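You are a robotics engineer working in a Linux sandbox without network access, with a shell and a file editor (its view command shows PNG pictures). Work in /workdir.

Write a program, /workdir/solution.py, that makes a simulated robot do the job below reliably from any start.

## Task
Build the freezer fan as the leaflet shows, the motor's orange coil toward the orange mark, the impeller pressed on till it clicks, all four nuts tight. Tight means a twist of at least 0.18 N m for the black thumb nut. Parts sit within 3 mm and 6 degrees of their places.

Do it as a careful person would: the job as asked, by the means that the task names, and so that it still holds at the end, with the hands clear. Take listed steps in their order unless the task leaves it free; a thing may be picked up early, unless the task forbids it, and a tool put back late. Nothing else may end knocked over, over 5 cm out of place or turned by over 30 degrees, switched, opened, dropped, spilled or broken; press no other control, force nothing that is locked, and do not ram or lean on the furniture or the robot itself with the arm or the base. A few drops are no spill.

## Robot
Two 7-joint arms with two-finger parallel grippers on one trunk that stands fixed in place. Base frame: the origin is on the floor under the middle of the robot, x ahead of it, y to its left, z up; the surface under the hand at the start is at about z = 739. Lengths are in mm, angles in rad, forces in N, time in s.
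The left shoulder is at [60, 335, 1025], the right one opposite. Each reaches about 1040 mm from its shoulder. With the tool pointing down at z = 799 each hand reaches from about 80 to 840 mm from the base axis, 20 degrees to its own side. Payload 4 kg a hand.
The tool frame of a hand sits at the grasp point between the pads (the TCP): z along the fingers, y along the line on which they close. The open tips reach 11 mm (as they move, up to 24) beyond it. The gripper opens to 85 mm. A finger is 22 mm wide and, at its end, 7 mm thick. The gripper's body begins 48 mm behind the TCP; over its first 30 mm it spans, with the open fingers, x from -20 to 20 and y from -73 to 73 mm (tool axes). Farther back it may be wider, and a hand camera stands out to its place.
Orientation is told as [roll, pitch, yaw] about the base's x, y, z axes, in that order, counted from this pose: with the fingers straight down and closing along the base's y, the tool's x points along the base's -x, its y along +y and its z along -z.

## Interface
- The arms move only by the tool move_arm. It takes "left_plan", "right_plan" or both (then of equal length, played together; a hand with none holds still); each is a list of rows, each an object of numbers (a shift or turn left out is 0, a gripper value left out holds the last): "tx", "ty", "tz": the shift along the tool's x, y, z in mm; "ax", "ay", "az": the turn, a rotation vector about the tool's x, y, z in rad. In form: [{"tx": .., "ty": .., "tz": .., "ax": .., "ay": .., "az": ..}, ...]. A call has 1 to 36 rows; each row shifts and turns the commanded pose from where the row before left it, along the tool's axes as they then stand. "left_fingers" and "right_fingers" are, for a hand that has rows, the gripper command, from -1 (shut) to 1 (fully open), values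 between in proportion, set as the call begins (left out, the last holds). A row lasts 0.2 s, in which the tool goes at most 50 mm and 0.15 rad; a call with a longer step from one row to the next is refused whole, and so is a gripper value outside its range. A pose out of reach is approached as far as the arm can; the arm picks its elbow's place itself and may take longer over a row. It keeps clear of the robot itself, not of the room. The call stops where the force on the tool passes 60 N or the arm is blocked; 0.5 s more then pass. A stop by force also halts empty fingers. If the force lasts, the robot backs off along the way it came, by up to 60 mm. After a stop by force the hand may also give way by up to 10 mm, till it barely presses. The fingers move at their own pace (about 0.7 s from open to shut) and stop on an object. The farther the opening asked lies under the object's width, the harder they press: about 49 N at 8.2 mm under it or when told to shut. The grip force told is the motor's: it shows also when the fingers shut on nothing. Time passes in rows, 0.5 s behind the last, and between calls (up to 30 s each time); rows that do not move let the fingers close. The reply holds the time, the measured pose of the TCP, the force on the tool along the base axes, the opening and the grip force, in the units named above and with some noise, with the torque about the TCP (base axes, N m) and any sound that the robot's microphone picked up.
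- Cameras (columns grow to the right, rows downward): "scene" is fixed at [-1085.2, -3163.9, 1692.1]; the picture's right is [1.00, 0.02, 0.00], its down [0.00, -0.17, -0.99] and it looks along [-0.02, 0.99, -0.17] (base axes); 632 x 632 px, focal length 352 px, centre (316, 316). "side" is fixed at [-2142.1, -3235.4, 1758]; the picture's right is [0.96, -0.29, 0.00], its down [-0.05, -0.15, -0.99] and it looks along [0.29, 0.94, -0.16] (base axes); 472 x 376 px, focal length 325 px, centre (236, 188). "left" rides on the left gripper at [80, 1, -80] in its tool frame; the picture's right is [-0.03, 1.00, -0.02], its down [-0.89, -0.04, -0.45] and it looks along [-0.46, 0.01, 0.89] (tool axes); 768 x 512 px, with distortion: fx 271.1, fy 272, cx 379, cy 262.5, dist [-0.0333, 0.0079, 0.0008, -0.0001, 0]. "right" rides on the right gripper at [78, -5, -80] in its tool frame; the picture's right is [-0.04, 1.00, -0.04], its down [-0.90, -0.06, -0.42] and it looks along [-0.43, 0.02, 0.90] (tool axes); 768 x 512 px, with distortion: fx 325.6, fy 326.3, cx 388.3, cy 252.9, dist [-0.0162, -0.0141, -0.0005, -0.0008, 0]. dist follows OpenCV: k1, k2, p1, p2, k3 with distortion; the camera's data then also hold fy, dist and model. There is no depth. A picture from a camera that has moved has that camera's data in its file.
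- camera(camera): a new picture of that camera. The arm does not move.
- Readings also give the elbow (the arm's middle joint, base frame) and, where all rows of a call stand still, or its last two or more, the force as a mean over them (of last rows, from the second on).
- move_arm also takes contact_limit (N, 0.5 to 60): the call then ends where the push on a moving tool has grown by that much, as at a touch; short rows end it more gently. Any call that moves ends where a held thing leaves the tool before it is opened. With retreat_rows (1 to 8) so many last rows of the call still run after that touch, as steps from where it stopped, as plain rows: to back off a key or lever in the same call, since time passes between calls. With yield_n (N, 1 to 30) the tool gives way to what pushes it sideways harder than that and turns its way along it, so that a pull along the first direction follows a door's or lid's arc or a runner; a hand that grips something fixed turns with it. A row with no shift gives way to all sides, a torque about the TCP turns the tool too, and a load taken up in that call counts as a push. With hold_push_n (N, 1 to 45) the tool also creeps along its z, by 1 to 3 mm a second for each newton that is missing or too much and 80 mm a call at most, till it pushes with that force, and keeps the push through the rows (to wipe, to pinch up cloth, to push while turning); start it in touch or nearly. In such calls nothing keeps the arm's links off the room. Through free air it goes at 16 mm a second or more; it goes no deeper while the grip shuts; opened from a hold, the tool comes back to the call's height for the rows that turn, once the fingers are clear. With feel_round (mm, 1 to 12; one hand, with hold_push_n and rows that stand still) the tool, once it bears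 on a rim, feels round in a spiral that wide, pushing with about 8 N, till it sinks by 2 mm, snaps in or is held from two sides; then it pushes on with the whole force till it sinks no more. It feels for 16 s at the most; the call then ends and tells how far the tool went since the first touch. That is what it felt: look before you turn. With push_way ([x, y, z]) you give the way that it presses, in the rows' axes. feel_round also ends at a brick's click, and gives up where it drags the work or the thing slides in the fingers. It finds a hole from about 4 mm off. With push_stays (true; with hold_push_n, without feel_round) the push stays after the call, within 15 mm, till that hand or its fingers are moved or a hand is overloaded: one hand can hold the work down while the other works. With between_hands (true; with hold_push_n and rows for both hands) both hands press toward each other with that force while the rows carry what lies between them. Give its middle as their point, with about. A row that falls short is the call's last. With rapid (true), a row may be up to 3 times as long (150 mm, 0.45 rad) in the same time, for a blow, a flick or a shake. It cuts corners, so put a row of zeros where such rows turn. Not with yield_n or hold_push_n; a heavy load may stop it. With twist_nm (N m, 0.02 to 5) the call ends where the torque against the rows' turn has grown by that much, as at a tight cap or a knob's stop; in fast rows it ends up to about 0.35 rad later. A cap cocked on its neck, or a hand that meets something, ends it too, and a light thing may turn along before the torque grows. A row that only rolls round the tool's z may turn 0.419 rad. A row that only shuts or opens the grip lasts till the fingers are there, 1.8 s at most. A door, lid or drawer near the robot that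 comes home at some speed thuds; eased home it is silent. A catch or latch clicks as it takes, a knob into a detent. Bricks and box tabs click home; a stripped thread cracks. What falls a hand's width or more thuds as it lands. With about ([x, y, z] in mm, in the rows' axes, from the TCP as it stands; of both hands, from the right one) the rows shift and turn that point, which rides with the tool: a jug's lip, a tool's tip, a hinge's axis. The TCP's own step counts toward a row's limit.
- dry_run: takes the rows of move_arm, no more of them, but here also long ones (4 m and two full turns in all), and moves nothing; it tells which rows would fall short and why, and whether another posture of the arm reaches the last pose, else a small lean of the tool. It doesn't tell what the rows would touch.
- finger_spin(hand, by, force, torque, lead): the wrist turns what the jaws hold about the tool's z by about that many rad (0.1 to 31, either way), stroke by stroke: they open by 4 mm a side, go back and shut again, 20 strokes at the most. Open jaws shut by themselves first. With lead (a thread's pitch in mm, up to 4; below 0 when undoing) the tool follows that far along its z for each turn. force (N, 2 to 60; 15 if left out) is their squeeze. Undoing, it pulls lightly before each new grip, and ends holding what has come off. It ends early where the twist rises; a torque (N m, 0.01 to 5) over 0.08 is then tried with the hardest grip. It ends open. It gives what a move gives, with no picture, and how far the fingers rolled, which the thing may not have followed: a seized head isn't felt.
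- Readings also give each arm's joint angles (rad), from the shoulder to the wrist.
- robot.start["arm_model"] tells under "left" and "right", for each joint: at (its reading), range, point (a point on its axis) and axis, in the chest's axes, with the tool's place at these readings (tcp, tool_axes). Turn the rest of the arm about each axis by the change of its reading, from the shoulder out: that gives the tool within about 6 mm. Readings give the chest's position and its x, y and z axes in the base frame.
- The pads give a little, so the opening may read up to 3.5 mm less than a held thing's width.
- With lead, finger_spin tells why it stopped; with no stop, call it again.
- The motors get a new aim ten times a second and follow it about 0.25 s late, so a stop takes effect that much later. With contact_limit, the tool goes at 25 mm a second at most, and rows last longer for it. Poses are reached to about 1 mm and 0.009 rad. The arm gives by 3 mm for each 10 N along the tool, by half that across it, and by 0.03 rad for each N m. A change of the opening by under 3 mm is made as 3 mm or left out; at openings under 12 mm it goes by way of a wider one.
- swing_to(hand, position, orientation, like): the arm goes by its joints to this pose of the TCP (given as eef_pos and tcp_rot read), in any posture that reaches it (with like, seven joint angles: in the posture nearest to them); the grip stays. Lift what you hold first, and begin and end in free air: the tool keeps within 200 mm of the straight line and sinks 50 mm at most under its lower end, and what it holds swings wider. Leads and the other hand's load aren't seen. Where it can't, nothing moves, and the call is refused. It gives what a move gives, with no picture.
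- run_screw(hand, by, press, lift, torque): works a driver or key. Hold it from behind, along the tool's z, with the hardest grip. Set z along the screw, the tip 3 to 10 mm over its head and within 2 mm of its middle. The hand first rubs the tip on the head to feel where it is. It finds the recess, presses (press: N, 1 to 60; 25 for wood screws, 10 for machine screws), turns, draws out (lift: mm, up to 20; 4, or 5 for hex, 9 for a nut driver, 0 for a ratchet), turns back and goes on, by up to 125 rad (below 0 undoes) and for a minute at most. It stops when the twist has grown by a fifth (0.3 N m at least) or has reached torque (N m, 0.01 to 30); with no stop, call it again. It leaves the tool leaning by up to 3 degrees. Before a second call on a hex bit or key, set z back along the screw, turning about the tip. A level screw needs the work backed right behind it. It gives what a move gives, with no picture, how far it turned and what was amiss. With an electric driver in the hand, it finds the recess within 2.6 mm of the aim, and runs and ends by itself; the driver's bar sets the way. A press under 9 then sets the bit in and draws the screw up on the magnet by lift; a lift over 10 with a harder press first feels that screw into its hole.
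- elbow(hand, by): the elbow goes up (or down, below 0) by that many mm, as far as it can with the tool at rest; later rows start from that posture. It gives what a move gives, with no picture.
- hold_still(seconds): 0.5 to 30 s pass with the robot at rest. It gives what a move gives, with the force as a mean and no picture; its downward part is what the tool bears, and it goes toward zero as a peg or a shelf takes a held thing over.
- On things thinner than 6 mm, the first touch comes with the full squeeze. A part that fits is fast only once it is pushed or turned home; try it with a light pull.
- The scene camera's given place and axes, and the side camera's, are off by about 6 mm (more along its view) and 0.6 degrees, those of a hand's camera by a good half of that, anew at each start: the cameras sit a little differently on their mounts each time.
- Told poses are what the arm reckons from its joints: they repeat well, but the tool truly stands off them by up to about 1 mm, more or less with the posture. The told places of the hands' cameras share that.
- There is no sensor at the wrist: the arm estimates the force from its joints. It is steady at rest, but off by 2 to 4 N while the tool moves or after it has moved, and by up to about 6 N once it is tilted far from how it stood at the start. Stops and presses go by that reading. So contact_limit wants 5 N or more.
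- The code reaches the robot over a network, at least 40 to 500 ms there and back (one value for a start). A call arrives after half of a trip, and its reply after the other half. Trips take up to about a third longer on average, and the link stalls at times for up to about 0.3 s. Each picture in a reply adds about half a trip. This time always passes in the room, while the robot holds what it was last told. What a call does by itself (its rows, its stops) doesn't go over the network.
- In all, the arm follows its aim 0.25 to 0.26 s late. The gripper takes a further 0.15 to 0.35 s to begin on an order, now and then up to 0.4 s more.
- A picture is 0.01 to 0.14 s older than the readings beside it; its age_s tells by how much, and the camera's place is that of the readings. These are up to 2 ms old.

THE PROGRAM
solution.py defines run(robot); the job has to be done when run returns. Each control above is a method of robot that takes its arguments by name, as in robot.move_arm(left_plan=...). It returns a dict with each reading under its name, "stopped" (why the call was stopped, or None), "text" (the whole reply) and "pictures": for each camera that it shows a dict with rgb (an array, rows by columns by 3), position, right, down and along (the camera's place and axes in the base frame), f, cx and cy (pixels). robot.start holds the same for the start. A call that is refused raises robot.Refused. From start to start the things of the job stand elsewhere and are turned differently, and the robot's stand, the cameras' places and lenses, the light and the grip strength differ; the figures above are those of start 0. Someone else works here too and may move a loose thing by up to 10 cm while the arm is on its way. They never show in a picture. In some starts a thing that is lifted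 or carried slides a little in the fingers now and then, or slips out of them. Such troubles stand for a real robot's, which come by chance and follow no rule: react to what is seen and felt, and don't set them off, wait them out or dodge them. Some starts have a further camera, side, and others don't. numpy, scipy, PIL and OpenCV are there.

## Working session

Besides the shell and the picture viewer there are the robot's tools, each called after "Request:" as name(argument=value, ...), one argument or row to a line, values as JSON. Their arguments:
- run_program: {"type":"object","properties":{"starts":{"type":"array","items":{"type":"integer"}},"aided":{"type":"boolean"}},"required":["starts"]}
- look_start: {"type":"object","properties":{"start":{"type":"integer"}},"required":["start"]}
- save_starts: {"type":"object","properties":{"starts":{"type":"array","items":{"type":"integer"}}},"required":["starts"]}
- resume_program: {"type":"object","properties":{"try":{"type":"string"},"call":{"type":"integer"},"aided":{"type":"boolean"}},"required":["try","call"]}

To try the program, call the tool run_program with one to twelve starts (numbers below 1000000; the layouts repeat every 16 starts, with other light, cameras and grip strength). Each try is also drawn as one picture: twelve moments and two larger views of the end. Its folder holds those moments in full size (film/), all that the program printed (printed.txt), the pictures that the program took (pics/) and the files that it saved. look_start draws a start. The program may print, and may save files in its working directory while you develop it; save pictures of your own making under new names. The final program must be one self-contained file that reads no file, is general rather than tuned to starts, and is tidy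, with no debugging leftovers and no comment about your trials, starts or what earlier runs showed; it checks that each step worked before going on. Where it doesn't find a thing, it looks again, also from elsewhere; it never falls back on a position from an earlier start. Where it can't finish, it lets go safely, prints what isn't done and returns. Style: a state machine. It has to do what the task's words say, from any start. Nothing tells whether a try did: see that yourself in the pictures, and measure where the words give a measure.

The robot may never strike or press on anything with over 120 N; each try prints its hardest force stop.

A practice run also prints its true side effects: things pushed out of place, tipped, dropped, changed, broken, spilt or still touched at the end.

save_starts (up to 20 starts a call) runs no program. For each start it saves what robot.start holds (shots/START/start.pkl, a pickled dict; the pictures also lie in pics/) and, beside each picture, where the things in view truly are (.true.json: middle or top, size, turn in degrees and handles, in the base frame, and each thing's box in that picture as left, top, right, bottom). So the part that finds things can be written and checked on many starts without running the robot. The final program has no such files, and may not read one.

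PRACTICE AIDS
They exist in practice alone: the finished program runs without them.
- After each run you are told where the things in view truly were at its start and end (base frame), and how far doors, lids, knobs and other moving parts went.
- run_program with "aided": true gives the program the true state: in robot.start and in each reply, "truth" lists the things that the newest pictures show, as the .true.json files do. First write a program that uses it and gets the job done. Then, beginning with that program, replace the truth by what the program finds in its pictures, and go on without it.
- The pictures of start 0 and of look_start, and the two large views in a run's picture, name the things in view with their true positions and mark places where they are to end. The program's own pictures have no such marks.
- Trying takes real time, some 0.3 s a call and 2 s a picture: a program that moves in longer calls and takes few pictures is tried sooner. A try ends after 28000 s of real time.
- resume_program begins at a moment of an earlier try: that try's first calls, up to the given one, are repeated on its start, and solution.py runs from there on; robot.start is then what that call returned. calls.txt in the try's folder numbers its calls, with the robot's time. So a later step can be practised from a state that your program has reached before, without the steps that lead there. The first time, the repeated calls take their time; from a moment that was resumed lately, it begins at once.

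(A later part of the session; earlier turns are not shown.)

```bash
cd /workdir && ls -la . src dev && wc -l src/*.py && cat src/a_geometry.py src/b_shapes.py src/c_view.py
```

```text
.:
total 72
drwxr-xr-x  8 agent agent  4096 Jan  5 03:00 .
drwxr-xr-x 22 root  root   4096 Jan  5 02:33 ..
drwxr-xr-x  2 agent agent  4096 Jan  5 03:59 dev
drwxr-xr-x  2 agent agent  4096 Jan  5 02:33 pics
drwxr-xr-x 18 agent agent  4096 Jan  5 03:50 runs
drwxr-xr-x 31 agent agent  4096 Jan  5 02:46 shots
-rw-r--r--  1 agent agent 34933 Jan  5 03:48 solution.py
drwxr-xr-x  2 agent agent  4096 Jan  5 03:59 src
drwxr-xr-x  3 agent agent  4096 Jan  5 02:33 start0
-rw-r--r--  1 agent agent   710 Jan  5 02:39 truth.py

dev:
total 53452
drwxr-xr-x 2 agent agent     4096 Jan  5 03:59 .
drwxr-xr-x 8 agent agent     4096 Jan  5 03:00 ..
-rw-r--r-- 1 agent agent     2204 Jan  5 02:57 ba0.py
-rw-r--r-- 1 agent agent     2348 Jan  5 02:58 ba1.py
-rw-r--r-- 1 agent agent     2810 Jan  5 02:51 base0.py
-rw-r--r-- 1 agent agent      680 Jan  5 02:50 cam0.py
-rw-r--r-- 1 agent agent     2924 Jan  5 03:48 collect.py
-rw-r--r-- 1 agent agent     2631 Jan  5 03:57 data.py
-rw-r--r-- 1 agent agent     2910 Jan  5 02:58 dense0.py
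-rw-r--r-- 1 agent agent     6180 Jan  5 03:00 dims.py
-rw-r--r-- 1 agent agent     1169 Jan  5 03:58 dims2.py
-rw-r--r-- 1 agent agent     3148 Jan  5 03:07 exp1.py
-rw-r--r-- 1 agent agent      571 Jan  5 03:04 exp2.py
-rw-r--r-- 1 agent agent     1433 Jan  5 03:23 exp3.py
-rw-r--r-- 1 agent agent     1937 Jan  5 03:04 expbase.py
-rw-r--r-- 1 agent agent    17241 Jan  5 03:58 fits.pkl
-rw-r--r-- 1 agent agent     1676 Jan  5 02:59 geo0.py
-rw-r--r-- 1 agent agent 54604236 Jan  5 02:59 geoviews.pkl
-rw-r--r-- 1 agent agent    19261 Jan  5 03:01 head.py
-rw-r--r-- 1 agent agent     1010 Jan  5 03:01 log.py
-rw-r--r-- 1 agent agent     1050 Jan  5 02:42 mont.py
-rw-r--r-- 1 agent agent      211 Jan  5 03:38 show.sh
-rw-r--r-- 1 agent agent     1074 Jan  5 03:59 t_find.py

src:
total 72
drwxr-xr-x 2 agent agent 4096 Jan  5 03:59 .
drwxr-xr-x 8 agent agent 4096 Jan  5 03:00 ..
-rw-r--r-- 1 agent agent 3291 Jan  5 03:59 a_geometry.py
-rw-r--r-- 1 agent agent 4775 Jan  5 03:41 b_shapes.py
-rw-r--r-- 1 agent agent 6561 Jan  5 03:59 c_view.py
-rw-r--r-- 1 agent agent 8647 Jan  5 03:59 d_parts.py
-rw-r--r-- 1 agent agent 2674 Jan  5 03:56 e1_stereo.py
-rw-r--r-- 1 agent agent 4536 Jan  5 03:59 e2_fit.py
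-rw-r--r-- 1 agent agent 4169 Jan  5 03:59 e3_find.py
-rw-r--r-- 1 agent agent 6939 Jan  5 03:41 f_arm.py
-rw-r--r-- 1 agent agent 3854 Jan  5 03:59 h_space.py
  120 src/a_geometry.py
  108 src/b_shapes.py
  129 src/c_view.py
  177 src/d_parts.py
   51 src/e1_stereo.py
   90 src/e2_fit.py
   72 src/e3_find.py
  147 src/f_arm.py
   74 src/h_space.py
  968 total
"""Builds the freezer fan in the leaflet's order.

The hand cameras are calibrated on the bench's grain, the parts are found by fitting their edges in
several pictures, and a state machine (class Job) then fetches, fits and checks one part after another.
Lengths are in mm, angles in rad; a pose is a 4 x 4 matrix in the base frame.
"""
import itertools
from dataclasses import dataclass, field, replace
from functools import cache, cached_property

import cv2
import numpy as np
from scipy import ndimage, sparse
from scipy.optimize import least_squares
from scipy.sparse.csgraph import dijkstra
from scipy.spatial.transform import Rotation

# ---------------------------------------------------------------------------------------- geometry

PI, TAU = np.pi, 2 * np.pi
X, Y, Z = np.eye(3)
DOWN = np.diag([-1.0, 1.0, -1.0])


def norm(v):
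    return np.linalg.norm(v, axis=-1)


def unit(v):
    return v / np.maximum(norm(v), 1e-9)[..., None]


def wrap(angle):
    return (angle + PI) % TAU - PI


def turn(rotvec):
    return Rotation.from_rotvec(rotvec).as_matrix()


def rotvec_of(matrix):
    return Rotation.from_matrix(matrix[..., :3, :3]).as_rotvec()


def pose_of(position=(0, 0, 0), rotation=None):
    pose = np.eye(4)
    pose[:3, 3] = position
    if rotation is not None:
        pose[:3, :3] = rotation
    return pose


def inverse(pose):
    return pose_of(-pose[:3, 3] @ pose[:3, :3], pose[:3, :3].T)


def apply(pose, points):
    return points @ pose[:3, :3].T + pose[:3, 3]


def raised(pose, by):
    return pose_of(Z * by) @ pose


def spun(angle):
    return pose_of(rotation=turn(Z * angle))


def swing(source, target):
    """The shortest turn that takes one unit vector to another, as a rotation vector."""
    axis = np.cross(source, target)
    return unit(axis) * np.arctan2(norm(axis), source @ target)


def tilt_of(pose):
    return np.arccos(np.clip(pose[2, 2], -1, 1))


def yaw_of(pose):
    return np.arctan2(pose[1, 0], pose[0, 0])


def polar(radius, angle, z=0.0):
    return np.stack(np.broadcast_arrays(radius * np.cos(angle), radius * np.sin(angle), z), -1)


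def blur(image, sigma):
    return cv2.GaussianBlur(np.asarray(image, np.float32), (0, 0), sigma)


def disc(radius):
    size = 2 * int(round(radius)) + 1
    return cv2.getStructuringElement(cv2.MORPH_ELLIPSE, (size, size))


def sample(image, pixels):
    """Bilinear values at an array of pixels with two leading axes; zero outside the image."""
    return cv2.remap(image, np.ascontiguousarray(pixels, np.float32), None, cv2.INTER_LINEAR)


@dataclass
class Grid:
    """Square cells over the ground that the arms can reach; rows run along y, columns along x."""
    cell: float
    low: tuple = (150.0, -760.0)
    high: tuple = (1150.0, 760.0)

    @property
    def shape(self):
        return tuple(np.ceil(np.subtract(self.high, self.low)[::-1] / self.cell).astype(int))

    def points(self, z):
        rows, columns = np.indices(self.shape)
        return np.dstack([columns * self.cell + self.low[0], rows * self.cell + self.low[1], np.full(self.shape, z)])

    def index(self, points):
        return tuple(np.clip(((points[..., axis] - self.low[axis]) / self.cell + 0.5).astype(np.int32), 0, size - 1)
                     for axis, size in zip((1, 0), self.shape))


# ------------------------------------------------------------------------------------------ shapes


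@dataclass
class Solid:
    """A box, or a cylinder about its own z; `hole` is the half size of an opening right through along z."""
    pose: np.ndarray
    half: np.ndarray
    round: bool = False
    hole: np.ndarray = None

    def sized(self, scale):
        return Solid(pose_of(self.pose[:3, 3] * scale, self.pose[:3, :3]), self.half * scale, self.round,
                     None if self.hole is None else self.hole * scale)

    def grown(self, by):
        return Solid(self.pose, np.maximum(self.half + by, 0.1), self.round,
                     None if self.hole is None else self.hole + (-by, -by, by))

    def _across(self, points, half):
        if self.round:
            return norm(points[..., :2]) - half[0]
        beyond = np.abs(points[..., :2]) - half[:2]
        return norm(np.maximum(beyond, 0)) + np.minimum(beyond.max(-1), 0)

    def distance(self, points):
        local = apply(inverse(self.pose), points)
        across = self._across(local, self.half)
        if self.hole is not None:
            across = np.maximum(across, -self._across(local, self.hole))
        along = np.abs(local[..., 2]) - self.half[2]
        return np.hypot(np.maximum(across, 0), np.maximum(along, 0)) + np.minimum(np.maximum(across, along), 0)

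    def _span(self, eye, rays, half):
        low, high = (-half - eye) / rays, (half - eye) / rays
        enter, leave = np.minimum(low, high).max(1), np.maximum(low, high).min(1)
        if self.round:
            flat = (rays[:, :2] ** 2).sum(1)
            middle = -(rays[:, :2] @ eye[:2]) / flat
            reach = np.sqrt(np.maximum(middle ** 2 - (eye[:2] @ eye[:2] - half[0] ** 2) / flat, 0))
            enter, leave = np.maximum(enter, middle - reach), np.minimum(leave, middle + reach)
        return np.maximum(np.minimum(leave, 1) - np.maximum(enter, 0), 0)

    def crossed(self, eye, points):
        """How much material lies on the way from the eye to each point."""
        rays = (points - eye) @ self.pose[:3, :3] + 1e-7
        eye = apply(inverse(self.pose), eye)
        share = self._span(eye, rays, self.half)
        if self.hole is not None:
            share = share - self._span(eye, rays, self.hole)
        return share * norm(rays)

    def cloud(self, step):
        """Points on the surface, about `step` apart."""
        def spread(half):
            return np.linspace(-half, half, int(np.ceil(2 * half / step)) + 1)
        if self.round:
            inner = 0.0 if self.hole is None else self.hole[0]
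            radii = (inner + self.half[0]) / 2 + spread((self.half[0] - inner) / 2)
            points = np.vstack([polar(r, np.linspace(0, TAU, int(TAU * r / step) + 3)[1:], z)
                                for r in radii for z in spread(self.half[2])])
        else:
            points = np.array(list(itertools.product(*map(spread, self.half))))
        points = apply(self.pose, points)
        return points[np.abs(self.distance(points)) < 0.01]


def block(half_x, half_y, low, high, at=(0, 0), yaw=0.0, hole=None):
    half = np.array([half_x, half_y, (high - low) / 2])
    pose = pose_of((at[0], at[1], (low + high) / 2), turn(Z * yaw))
    return Solid(pose, half, False, np.array([*hole, half[2]]) if hole else None)


def tube(radius, low, high, at=(0, 0), bore=0.0):
    solid = block(radius, radius, low, high, at, hole=(bore, bore) if bore else None)
    solid.round = True
    return solid


def line(corners, closed=False, step=2.5, radius=0.0):
    """Edge samples (point, direction, radius) along a polyline; with a radius, both outlines of a rod."""
    corners = np.array(corners, float)
    rows = []
    for a, b in list(zip(corners, np.roll(corners, -1, 0)))[:None if closed else -1]:
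        count = max(1, round(float(norm(b - a)) / step))
        for share, side in itertools.product((np.arange(count) + 0.5) / count, sorted({radius, -radius})):
            rows.append([*(a + share * (b - a)), *unit(b - a), side])
    return np.array(rows)


def circle(size, z, at=(0, 0), count=32, radius=0.0):
    angles = np.arange(count) * TAU / count
    rows = np.hstack([polar(size, angles, z) + (at[0], at[1], 0), polar(1.0, angles + PI / 2)])
    return np.vstack([np.c_[rows, np.full(count, side)] for side in sorted({radius, -radius})])


def rod(radius, low, high, at=(0, 0), step=2.5):
    return line([(at[0], at[1], low), (at[0], at[1], high)], step=step, radius=radius)


def corners_of(half_x, half_y, at=(0, 0)):
    return np.array([(1, 1), (-1, 1), (-1, -1), (1, -1)]) * (half_x, half_y) + at


def frame(half_x, half_y, z, at=(0, 0), step=2.5):
    return line([(*corner, z) for corner in corners_of(half_x, half_y, at)], True, step)


# ---------------------------------------------------------------------------------------- pictures


@dataclass(eq=False)
class Mount:
    """How a hand camera truly stands against its told pose; all its pictures share this."""
    error: np.ndarray = field(default_factory=pose_of)


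class View:
    """One picture of a hand camera, with the poses of the camera and of the hand that took it."""

    def __init__(self, picture, mount, told, tool, opening):
        self.rgb = np.ascontiguousarray(picture["rgb"], np.uint8)
        self.focal = np.array([picture["f"], picture.get("fy", picture["f"])], float)
        self.centre = np.array([picture["cx"], picture["cy"]], float)
        self.dist = np.array(picture.get("dist", np.zeros(5)), float)
        self.mount, self.told, self.tool, self.opening = mount, told, tool, opening

    @property
    def pose(self):
        return self.told @ self.mount.error

    @property
    def eye(self):
        return self.pose[:3, 3]

    def project(self, points):
        local = (points - self.eye) @ self.pose[:3, :3]
        depth = np.maximum(local[..., 2], 1.0)
        x, y = local[..., 0] / depth, local[..., 1] / depth
        k1, k2, p1, p2, k3 = self.dist
        r2 = x * x + y * y
        gain = 1 + r2 * (k1 + r2 * (k2 + r2 * k3))
        flat = np.stack([x * gain + 2 * p1 * x * y + p2 * (r2 + 2 * x * x),
                         y * gain + 2 * p2 * x * y + p1 * (r2 + 2 * y * y)], -1)
        faithful = (depth > 10) & (r2 < 3.0) & (1 + r2 * (3 * k1 + 5 * k2 * r2) > 0.7)
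        return np.where(faithful[..., None], flat * self.focal + self.centre, -99.0)

    def gains(self, points):
        """The pixels by which each point's image moves for a mm along x, y and z."""
        return 10 * (self.project(points[:, None] + 0.1 * np.eye(3)) - self.project(points)[:, None]).transpose(0, 2, 1)

    def rays(self, pixels):
        """Directions through the pixels, in the camera's own axes."""
        matrix = np.array([[self.focal[0], 0, self.centre[0]], [0, self.focal[1], self.centre[1]], [0, 0, 1]])
        flat = cv2.undistortPointsIter(np.asarray(pixels, float).reshape(-1, 1, 2), matrix, self.dist,
                                       None, None, (cv2.TERM_CRITERIA_COUNT, 20, 0))[:, 0]
        return np.c_[flat, np.ones(len(flat))]

    def framed(self, pixels):
        return ((pixels > 4) & (pixels < np.array(self.rgb.shape[1::-1]) - 5)).all(-1)

    @cached_property
    def unhidden(self):
        """A mask of the pixels that the hand itself does not cover."""
        height, width = self.rgb.shape[:2]
        pixels = np.dstack(np.meshgrid(np.arange(1.5, width, 4), np.arange(1.5, height, 4)))
        camera = inverse(self.tool) @ self.pose
        ends = apply(camera, 300 * self.rays(pixels))
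        hidden = sum(solid.crossed(camera[:3, 3], ends) for solid in finger_solids(self.opening, 1.2))
        return cv2.resize(np.uint8(hidden < 0.01).reshape(pixels.shape[:2]), (width, height))

    def shows(self, points):
        """Which points lie in the picture and not behind the hand."""
        pixels = self.project(points)
        framed = self.framed(pixels)
        columns, rows = np.moveaxis(np.where(framed[..., None], pixels + 0.5, 0).astype(int), -1, 0)
        return framed & (self.unhidden[rows, columns] > 0)

    @cached_property
    def slopes(self):
        smooth = blur(self.rgb, 0.8)
        return [cv2.Sobel(smooth, -1, *order, scale=1 / 8) for order in ((1, 0), (0, 1))]

    @cached_property
    def faint(self):
        """The slope under which an edge is hardly told from the grain."""
        across, down = self.slopes
        return 1.0 + 2.0 * float(np.sqrt(np.percentile((across ** 2 + down ** 2).sum(2)[::4, ::4], 40)))

    @cached_property
    def grain(self):
        """For each pixel the doubled angle of its edge, as cosine and sine times the edge's clearness."""
        across, down = self.slopes
        xx, yy, xy = (across ** 2).sum(2), (down ** 2).sum(2), (across * down).sum(2)
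        total = xx + yy + 0.3 * blur(xx + yy, 2.0) + (1.5 * self.faint) ** 2
        return np.dstack([(xx - yy) / total, 2 * xy / total]).astype(np.float32)

    def tint(self, colour):
        """How much of a colour each pixel has; only differences within a picture mean anything."""
        red, green, blue = cv2.split(np.log(blur(self.rgb, 0.7) + 15))
        if colour == "wiry":
            return 5 * blur(np.minimum(np.abs(green - blur(green, 2.5)), 0.12), 4)
        return {"white": blue, "black": -green, "green": green - np.maximum(red, blue), "orange": red - green,
                "grey": blue - red}[colour]

    def edges_across(self, pixels, normals, span):
        """The edges met along each normal: their offsets in pixels and their clearness (0 where there is none)."""
        offsets = np.arange(-span, span + 0.1, 0.5)
        spots = pixels[:, None] + normals[:, None] * offsets[:, None]
        across, down = (sample(slope, spots) for slope in self.slopes)
        nx, ny = normals[:, :1, None], normals[:, 1:, None]
        slope, askew = norm(across * nx + down * ny), norm(down * nx - across * ny)
        before, here, after = slope[:, :-4], slope[:, 2:-2], slope[:, 4:]
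        peak = (here > slope[:, 1:-3]) & (here >= slope[:, 3:-1]) & (here > before) & (here > after)
        shift = 0.5 * (after - before) / np.maximum(2 * here - before - after, 1e-6)
        clear = here ** 2 / (here ** 2 + 9 * askew[:, 2:-2] ** 2 + self.faint ** 2)
        rank = np.sqrt(here / (slope.max(1, keepdims=True) + 1e-6))
        return offsets[2:-2] + np.where(peak, shift, 0), np.where(peak, clear * clear * rank, 0)


def tip_reach(opening):
    """How far the finger tips stand out beyond the TCP; the fingers swing on links 55 mm long."""
    return 24.6 - 55 + np.sqrt(55 ** 2 - (opening / 2 - 6.3) ** 2)


def finger_solids(opening, margin=0.0):
    """Pads, their backs and the links above them, in the tool's frame."""
    tip, solids = tip_reach(opening), []
    for side in (1, -1):
        for half_x, inner, outer, low, high in ((11, 0, 7, -38, 0), (7.5, 7, 10, -38, -3), (7.5, 7, 14, -38, -12),
                                                (14, 0, 24, -56, -36), (19.5, 0, 20, -62, -38)):
            at = (0, side * (opening + inner + outer) / 2)
            solids.append(block(half_x + margin, (outer - inner) / 2 + margin, tip + low, tip + high + margin, at))
    return solids + [block(20, min(opening / 2 + 42, 73), -60, tip - 56), block(20, 73, -90, -48),
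                     tube(39, -150, -75)]
```

```bash
cd /workdir && cat src/d_parts.py src/e1_stereo.py
```

```text
# ------------------------------------------------------------------------------------------- parts

ROUND = 24
STUDS = corners_of(62, 62)
DIAGONALS = PI / 4 + np.arange(4) * PI / 2
PLATE_TOP, STUD_TOP, SHAFT_TOP = 6.9, 114.1, 67.0
MARK = (0, -66)


@dataclass(eq=False)
class Model:
    """A kind of part, with z up from its foot. All parts of a kit share one scale, which is measured."""
    name: str
    colour: str
    painted: list  # the solids that have that colour
    plain: list  # its other solids
    edges: list
    pinches: list  # where it can be gripped: middle, closing axis, width and reluctance
    fold: int = ROUND  # so many turns about z leave it alike
    two_sided: bool = False
    rests: tuple = ()  # turns onto the other faces that it can lie on
    scale: float = 1.0

    def sized(self, scale):
        by = scale / self.scale
        return replace(self, scale=scale, painted=[solid.sized(by) for solid in self.painted],
                       plain=[solid.sized(by) for solid in self.plain],
                       edges=[rows * (by, by, by, 1, 1, 1, by) for rows in self.edges],
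                       pinches=[(np.multiply(at, by), axis, width * by, cost) for at, axis, width, cost in self.pinches])

    @property
    def solids(self):
        return self.painted + self.plain

    @cached_property
    def rows(self):
        return np.vstack(self.edges)

    @cached_property
    def cloud(self):
        return np.vstack([solid.cloud(2.0) for solid in self.solids])

    @cached_property
    def probes(self):
        """Points a little under the coloured surface."""
        points = np.vstack([solid.grown(-1.8).cloud(3.0) for solid in self.painted])
        return np.random.default_rng(0).permutation(points)[:300]

    @cached_property
    def turns(self):
        return np.array([spun(TAU * k / self.fold) for k in range(self.fold)])

    @cached_property
    def radius(self):
        return norm(self.cloud - self.middle).max()

    @cached_property
    def middle(self):
        """The middle of what has the colour."""
        first = self.painted[0].pose[:3, 3]
        return np.array([*first[:2], (self.probes[:, 2].min() + self.probes[:, 2].max()) / 2])

    def lying(self, rest, yaw, spot):
        """Its pose on one of its faces, with its middle over a spot of the ground."""
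        rotation = turn(Z * yaw) @ turn(rest)
        return pose_of(spot - (*(rotation @ self.middle)[:2], (self.cloud @ rotation[2]).min()), rotation)


def plate_model():
    ribs = [(1.5, 12.6, (33, 0)), (1.5, 12.6, (-33, 0)), (15.6, 1.5, (0, 27.1)), (15.6, 1.5, (0, -27.1))]
    return Model("base plate", "grey", [block(79, 79, 2.5, PLATE_TOP)],
                 [*(tube(3, PLATE_TOP, STUD_TOP, at) for at in STUDS), *(block(x, y, PLATE_TOP, 10, at) for x, y, at in ribs)],
                 [frame(79, 79, PLATE_TOP, step=4), frame(20, 8, PLATE_TOP, MARK),
                  *(rod(2.85, PLATE_TOP, STUD_TOP - 1, at, 4) for at in STUDS),
                  *(circle(2.1, STUD_TOP, at, 8) for at in STUDS)], [], fold=4)


def cushion_model():
    walls = [((0, side * 22.2, 10), Y, 5, 0.0) for side in (1, -1)] + [((side * 28.2, 0, 10), X, 5, 0.3) for side in (1, -1)]
    return Model("cushion", "green", [block(30.8, 24.8, 0, 4), block(30.8, 24.8, 4, 10, hole=(26, 20))],
                 [block(30.8, 24.8, 10, 14, hole=(28.5, 22.5))],
                 [frame(30.8, 24.8, 0.5), frame(30.8, 24.8, 14), frame(26.2, 20.2, 10), frame(25.7, 19.7, 4.3),
                  *(rod(0, 0, 14, at) for at in corners_of(30.7, 24.7))], walls, fold=2)


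def motor_model():
    coil = line([(-11.6, -31.8, 12.4), (11.6, -31.8, 12.4), (11.6, -31.8, 27.9), (-11.6, -31.8, 27.9)], True, radius=4.1)
    return Model("motor", "orange", [block(15.2, 8.2, 8.8, 31.5, (0, -27.2))],
                 [block(24.9, 18.9, 0, 31.8), tube(11, 31.8, 37), tube(3, 37, SHAFT_TOP)],
                 [frame(24.9, 18.9, 0), frame(24.9, 18.9, 31.8), *(rod(0, 0, 31.8, at) for at in corners_of(24.9, 18.9)),
                  circle(11, 36), rod(3, 40, SHAFT_TOP - 1), circle(1.9, SHAFT_TOP, count=8), coil],
                 [((0, 0, 24), X, 50, 0.0), ((0, -8.5, 20), Y, 55, 3.0)], fold=1, rests=(Y * PI / 2, -Y * PI / 2, -X * PI / 2))


def ring_model():
    return Model("drip ring", "orange", [tube(14.9, 0, 10, bore=4)], [],
                 [circle(14.9, 0.3), circle(14.9, 9.8), circle(3.5, 0.4, count=16), circle(3.5, 9.6, count=16), rod(14.9, 0, 10)],
                 [((0, 0, z), X, 30, 0.0) for z in (4, 6)] + [((8, 0, 5), Z, 10, 1.0)], two_sided=True, rests=(Y * PI / 2,))


def impeller_model():
    blade = np.array([(13.2, 4.3, 18.6), (27.3, 13.0, 18.5), (40.6, 21.9, 18.7), (48.5, 19.1, 18.7), (51.4, 8.5, 13.6),
                      (51.9, -4.0, 7.9), (49.8, -14.9, 2.8), (41.4, -20.1, 2.8), (26.0, -14.4, 2.9), (12.2, -6.4, 2.9)])
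    places = [spun(TAU * k / 5) for k in range(5)]
    vanes = [Solid(place @ pose_of((x, 0, 10.4), turn(X * pitch)), np.array([length, width, 0.8]))
             for place in places for x, length, width, pitch in ((20, 7, 12, 0.68), (33, 6, 18, 0.44), (45, 6, 20, 0.39))]
    return Model("impeller", "white", [tube(14, 0, 28.6), *vanes], [],
                 [circle(13.6, 28.2, count=48), rod(14, 20, 27.6), *(line(apply(place, blade)) for place in places)],
                 [((0, 0, z), X, 28, 0.0) for z in (24.5, 26.5)], fold=5)


def spacer_model():
    return Model("spacer", "white", [tube(9.8, 0, 50, bore=4.4)], [],
                 [circle(9.85, 0.2, count=24), circle(9.85, 49.8, count=24), circle(3.5, 1.4, count=16),
                  circle(3.5, 48.6, count=16), rod(10, 0, 50)],
                 [((0, 0, z), X, 19.6, 0.0) for z in (4, 12, 25, 38, 46)] + [((x, 0, 25), Z, 50, 1.0) for x in (0, 5)],
                 two_sided=True, rests=(Y * PI / 2,))


def shroud_model():
    bosses = [rows for at in STUDS for rows in (circle(8.9, 0, at, 20), circle(8.9, 36.8, at, 20), rod(8.9, 0, 36.8, at),
                                                circle(3.75, 35.4, at, 16))]
    return Model("shroud", "black", [tube(59.8, 0, 36.8, bore=55.8), *(tube(8.9, 0, 36.8, at, 4.4) for at in STUDS)],
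                 [block(10.5, 2.7, 0, 28.4, polar(69.5, angle), angle) for angle in DIAGONALS],
                 [*(circle(size, z, count=80) for size in (56, 59.8) for z in (0, 36.8)), *bosses],
                 [((57.8, 0, 31), X, 4.8, 0.0)], fold=4)


def guard_model():
    eyes = [rows for at in STUDS for rows in (circle(8.45, 2.9, at, 24), circle(3.55, 2.9, at, 20))]
    return Model("guard", "wiry", [tube(58, 0, 0.1)],
                 [tube(11.6, 0, 16), *(tube(8.8, 0, 2.9, at, 3.7) for at in STUDS),
                  *(tube(size + 0.3, 3.2, 5, bore=size - 0.3) for size in (24, 36, 48, 59.3))],
                 [*(circle(size, 4.5, count=round(size / 2), radius=1.25) for size in (23.9, 36, 48, 59.3)), *eyes,
                  *(line(polar(np.array([15, 77]), angle, 1.2), step=5, radius=1.25) for angle in DIAGONALS),
                  circle(10.6, 15.2), rod(11.3, 2, 14)],
                 [((0, 0, z), X, 23.4, 0.0) for z in (11, 13)], fold=4)


def nut_model():
    return Model("nut", "black", [tube(13.3, 3.5, 14.9, bore=3.2)], [tube(8, 0, 3.5, bore=3.2)],
                 [circle(13.7, 4.2), circle(13.6, 14.8), rod(14.1, 4, 14.9), circle(3.05, 15, count=24),
                  circle(3.05, 0, count=24), circle(8, 0, count=20)],
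                 [((0, 0, z), X, 26.4, 0.0) for z in (7, 9, 11)] + [((0, 0, 7.4), Z, 14.9, 1.0)], rests=(Y * PI / 2, Y * PI))


@dataclass(eq=False)
class Part:
    model: Model
    pose: np.ndarray

    @property
    def middle(self):
        return apply(self.pose, self.model.middle)

    @property
    def cloud(self):
        return apply(self.pose, self.model.cloud)

    def crossed(self, eye, points, solids=None):
        back = inverse(self.pose)
        eye, points = apply(back, eye), apply(back, points)
        return sum((solid.crossed(eye, points) for solid in (self.model.solids if solids is None else solids)),
                   np.zeros(len(points)))

    def outline(self, eye, outset=1.0):
        """Points of its edges as seen from the eye, and their directions."""
        rows = self.model.rows
        points, along = apply(self.pose, rows[:, :3]), rows[:, 3:6] @ self.pose[:3, :3].T
        return points + outset * rows[:, 6:] * unit(np.cross(along, points - eye)), along

    def visible(self, view, others=()):
        points = self.outline(view.eye, 1.07)[0]
        hidden = sum(part.crossed(view.eye, points) for part in (self, *others))
        return view.shows(points) & (hidden < 1.2)


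# ------------------------------------------------------------------------- calibration by features


def features(view):
    """SIFT features of a picture: their rays and descriptors."""
    grey = blur(cv2.cvtColor(view.rgb, cv2.COLOR_RGB2GRAY), 0.5)
    even = np.uint8(np.clip(128 * (grey + 10) / (blur(grey, 25) + 10), 0, 255))
    spots, codes = cv2.SIFT_create(1500, contrastThreshold=0.01).detectAndCompute(even, cv2.erode(view.unhidden, disc(8)))
    rays = view.rays([spot.pt for spot in spots])
    central = norm(rays[:, :2]) < 1.3
    return unit(rays[central]), np.sqrt(codes / codes.sum(1, keepdims=True))[central]


def meeting(poses_a, rays_a, poses_b, rays_b):
    """Where pairs of rays come closest, and by what angle they miss each other."""
    a, b = (np.einsum("...ij,...j->...i", pose[..., :3, :3], ray) for pose, ray in ((poses_a, rays_a), (poses_b, rays_b)))
    base, across = poses_b[..., :3, 3] - poses_a[..., :3, 3], np.cross(a, b)
    reach = (np.cross(base, b) * across).sum(1) / ((across ** 2).sum(1) + 1e-12)
    miss = (base * across).sum(1) / np.hypot(norm(np.cross(base, a)), norm(np.cross(base, b)))
    return poses_a[..., :3, 3] + a * reach[:, None], np.where((reach > 40) & (norm(across) > 0.1), miss, 1.0)


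def calibrate(views):
    """Finds the mount's error from features that one camera's views share, and gives these features' places."""
    found, pairs = [features(view) for view in views], []
    for (a, (rays_a, codes_a)), (b, (rays_b, codes_b)) in itertools.combinations(zip(views, found), 2):
        unlike = 1 - codes_a @ codes_b.T
        nearest, second = np.partition(unlike, 1, axis=1)[:, :2].T
        partners = rays_b[unlike.argmin(1)]
        points, miss = meeting(a.pose, rays_a, b.pose, partners)
        good = np.flatnonzero((nearest < 0.55 * second) & (np.abs(miss) < 0.03) & (points[:, 2] > 680))
        pairs += [(a.told, rays_a[k], b.told, partners[k], min(1, 40 / len(good))) for k in good]
    if len(pairs) < 30:
        raise Setback("too few features to calibrate a camera")
    told_a, rays_a, told_b, rays_b, weights = map(np.array, zip(*pairs))

    def met(numbers):
        error = pose_of(4 * numbers[:3], turn(0.008 * numbers[3:]))
        return error, *meeting(told_a @ error, rays_a, told_b @ error, rays_b)

    def misfit(numbers, usual):
        miss = met(numbers)[2]
        return np.r_[np.sign(miss) * np.sqrt(0.3 * weights * np.log1p((miss / usual) ** 2)), numbers]

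    best = np.zeros(6)
    for usual in (0.008, 0.002):
        best = least_squares(misfit, best, args=(usual,)).x
    views[0].mount.error, points, miss = met(best)
    return points[np.abs(miss) < 0.003]
```

```bash
cd /workdir && cat src/e2_fit.py src/e3_find.py
```

```text
# ------------------------------------------------------------------------------- fitting by edges

LOOSE = (6, 6, 6, 0.1, 0.1, 0.15)
LEVEL = (6, 6, 6, 0.002, 0.002, 0.1)
SLID = (3, 3, 0.05, 0.0005, 0.0005, 0.03)


def edge_terms(part, view, others, span):
    """The part's visible edge points, the pixels by which each moves per mm, and the picture's edges near each."""
    seen = part.visible(view, others)
    if seen.sum() < 8:
        return None
    points, along = (rows[seen] for rows in part.outline(view.eye))
    pixels, gains = view.project(points), view.gains(points)
    normals = unit(np.einsum("nij,nj->ni", gains, along))[:, ::-1] * (1, -1)
    offsets, clear = view.edges_across(pixels, normals, span)
    best = np.argsort(-clear, axis=1)[:, :5]
    return (points, np.einsum("ni,nij->nj", normals, gains),
            np.take_along_axis(offsets, best, 1), np.take_along_axis(clear, best, 1))


def levers(points, gains, axes):
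    """Pixels per shift along and per turn about the given axes."""
    local = gains @ axes[:3, :3]
    return np.hstack([local, np.cross(apply(inverse(axes), points), local)])


def nudge(numbers):
    return pose_of(numbers[:3], turn(numbers[3:6]))


def agree(effects, offsets, clear, leeway, gone, spreads):
    """The change of some numbers that lays edge points on edges, each point choosing softly among those near it."""
    step, stiffness = np.zeros(len(leeway)), 1 / np.square(leeway)
    for spread in spreads:
        weights = clear * np.exp(-0.5 * ((offsets - (effects @ step)[:, None]) / spread) ** 2)
        total = weights.sum(1)
        aim, trust = (weights * offsets).sum(1) / (total + 1e-9), 0.3 * total / (total + 0.15)
        step = np.linalg.solve((effects.T * trust) @ effects + np.diag(stiffness), (effects.T * trust) @ aim - stiffness * gone)
    return step


def narrowing(widest):
    return np.geomspace(widest, 0.8, 18).reshape(3, 6)


def support(part, views, others=()):
    """The share of the part's visible edges that the pictures bear out."""
    terms = [term for view in views if (term := edge_terms(part, view, others, 5))]
    hits = [np.minimum(2.5 * clear, 1) * np.exp(-0.5 * offsets ** 2) for _, _, offsets, clear in terms]
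    return float(np.concatenate(hits).max(1).mean()) if hits else 0.0


def fit(part, views, leeway, others=(), axes=None, widest=3.0):
    """The part, moved onto its edges in the pictures; leeway is the likely shift and turn along the axes."""
    axes, gone = pose_of(part.middle) if axes is None else axes, np.zeros(6)
    for spreads in narrowing(widest):
        terms = [term for view in views if (term := edge_terms(part, view, others, round(2 * spreads[0]) + 3))]
        if not terms:
            break
        points, gains, offsets, clear = map(np.concatenate, zip(*terms))
        step = agree(levers(points, gains, axes), offsets, clear, leeway, gone, spreads)
        part, gone = Part(part.model, axes @ nudge(step) @ inverse(axes) @ part.pose), gone + step
    return part


def fit_with_mounts(parts, views, others=()):
    """The parts, fitted together with their common scale and with the errors of the cameras' mounts."""
    mounts = list(dict.fromkeys(view.mount for view in views))
    leeway = np.concatenate([LOOSE] * len(parts) + [(0.6, 0.6, 1.0, 0.002, 0.002, 0.002)] * len(mounts) + [[0.03]])
    gone = np.zeros(len(leeway))
    for spreads in narrowing(2.0):
        terms = []
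        for (number, part), view in itertools.product(enumerate(parts), views):
            if term := edge_terms(part, view, [*others, *parts[:number], *parts[number + 1:]], 7):
                points, gains, offsets, clear = term
                effects = np.zeros((len(points), len(parts) + len(mounts), 6))
                effects[:, number] = levers(points, gains, part.pose)
                effects[:, len(parts) + mounts.index(view.mount)] = -levers(points, gains, view.pose)
                growth = ((points - part.pose[:3, 3]) * gains).sum(1)
                terms.append((np.c_[effects.reshape(len(points), -1), growth], offsets, clear))
        step = agree(*map(np.concatenate, zip(*terms)), leeway, gone, spreads)
        changes, gone = [nudge(numbers) for numbers in step[:-1].reshape(-1, 6)], gone + step
        for mount, change in zip(mounts, changes[len(parts):]):
            mount.error = mount.error @ change
        parts = [Part(part.model.sized(part.model.scale * (1 + step[-1])), part.pose @ change)
                 for part, change in zip(parts, changes)]
    return parts


# ----------------------------------------------------------------------------------- finding parts

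MAP = Grid(3.0)
BOARD = 9.0


def best_views(views, point, count=6):
    """The views that show a point largest and most from above."""
    showing = [view for view in views if view.shows(point)]
    return sorted(showing, key=lambda view: norm(view.eye - point) ** 3 / (view.eye - point)[2] ** 2)[:count]


def laid_flat(view, image, z):
    """A picture as a map of the level z, and the weight that each of its cells deserves."""
    points = MAP.points(z)
    weight = view.shows(points) * ((view.eye[2] - z) / norm(points - view.eye)) ** 6
    return sample(image, view.project(points)), weight.astype(np.float32)


def hunches(model, views, z):
    """Spots of the level z where something of the model's size and colour stands out, the clearest first."""
    size = norm(model.probes - model.middle).max() / MAP.cell
    total, weights = np.zeros((2, *MAP.shape), np.float32)
    for view in views:
        tint, weight = laid_flat(view, view.tint(model.colour), z)
        tint = blur(np.where(weight > 0, tint, 9), 0.3)
        ground = cv2.morphologyEx(tint, cv2.MORPH_OPEN, np.ones((2 * int(1.2 * size) + 5,) * 2, np.uint8))
        weight *= cv2.erode(np.uint8(weight > 0), disc(1))
        total, weights = total + weight * np.minimum(tint - ground, 0.7), weights + weight
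    reach = int(size) + 4
    ring_of = np.rint(norm(np.indices((2 * reach + 1,) * 2).T - reach)).astype(int)
    rings = np.rint(norm((model.probes - model.middle)[:, :2]) / MAP.cell).astype(int)
    kernel = blur(np.bincount(rings, minlength=2 * reach)[ring_of] / np.bincount(ring_of.ravel())[ring_of] / len(rings), 1.0)
    match = cv2.filter2D(total / (weights + 0.05), -1, kernel - 0.7 * kernel.mean())
    peaks = (match > 0.03) & (match >= cv2.dilate(match, disc(2 + size / 4)))
    return MAP.points(z)[peaks][np.argsort(-match[peaks])]


def coarse_fit(model, rest, spot, views):
    """The part near a spot of the bench, or a board's thickness above it, in the turn whose edges match best."""
    step = 2 + model.radius / 80
    across = np.arange(-(count := int(3 + model.radius / 20)), count + 1) * step
    shifts = np.array(list(itertools.product(across, across, (0, BOARD))), np.float32)
    sector = TAU / model.fold if abs(turn(rest)[2, 2]) > 0.9 else TAU
    parts = [Part(model, model.lying(rest, yaw, spot)) for yaw in np.arange(0, sector, 1.8 * step / model.radius)]
    above = spot + (0.01, 0.01, 2000)
    open_rows = np.flatnonzero(parts[0].crossed(above, parts[0].outline(above, 1.2)[0]) < 12)
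    chosen = np.random.default_rng(0).permutation(open_rows)[:140]
    score = 0
    for view in views:
        points, along = (np.concatenate([rows[chosen] for rows in both]) for both in zip(*(part.outline(view.eye) for part in parts)))
        pixels, gains = view.project(points), view.gains(points)
        u, v = unit(np.einsum("nij,nj->ni", gains, along)).T
        wanted = (np.c_[v * v - u * u, -2 * u * v] * view.shows(points)[:, None]).astype(np.float32)
        grain = sample(view.grain, pixels[:, None].astype(np.float32) + shifts @ gains.transpose(0, 2, 1).astype(np.float32))
        score = score + (grain[..., 0] * wanted[:, :1] + grain[..., 1] * wanted[:, 1:]).reshape(len(parts), len(chosen), -1).sum(1)
    best, shift = np.unravel_index(np.argmax(score), score.shape)
    return Part(model, pose_of(shifts[shift]) @ parts[best].pose)


def contrast(part, views):
    """By how much the part has more of its colour than what lies around it."""
    probes, gaps = apply(part.pose, part.model.probes), []
    for view in views:
        inside = probes[view.shows(probes) & (part.crossed(view.eye, probes, part.model.plain) < 3)]
        around = part.middle + polar(part.model.radius + 5, np.arange(24) * TAU / 24) @ view.pose[:3, :3].T
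        if len(inside) > 5 and (shown := view.shows(around)).sum() > 5:
            tint = view.tint(part.model.colour)
            gaps.append(sample(tint, view.project(inside)[None]).mean() - np.median(sample(tint, view.project(around[shown])[None])))
    return float(np.median(gaps)) if gaps else 0.0
```

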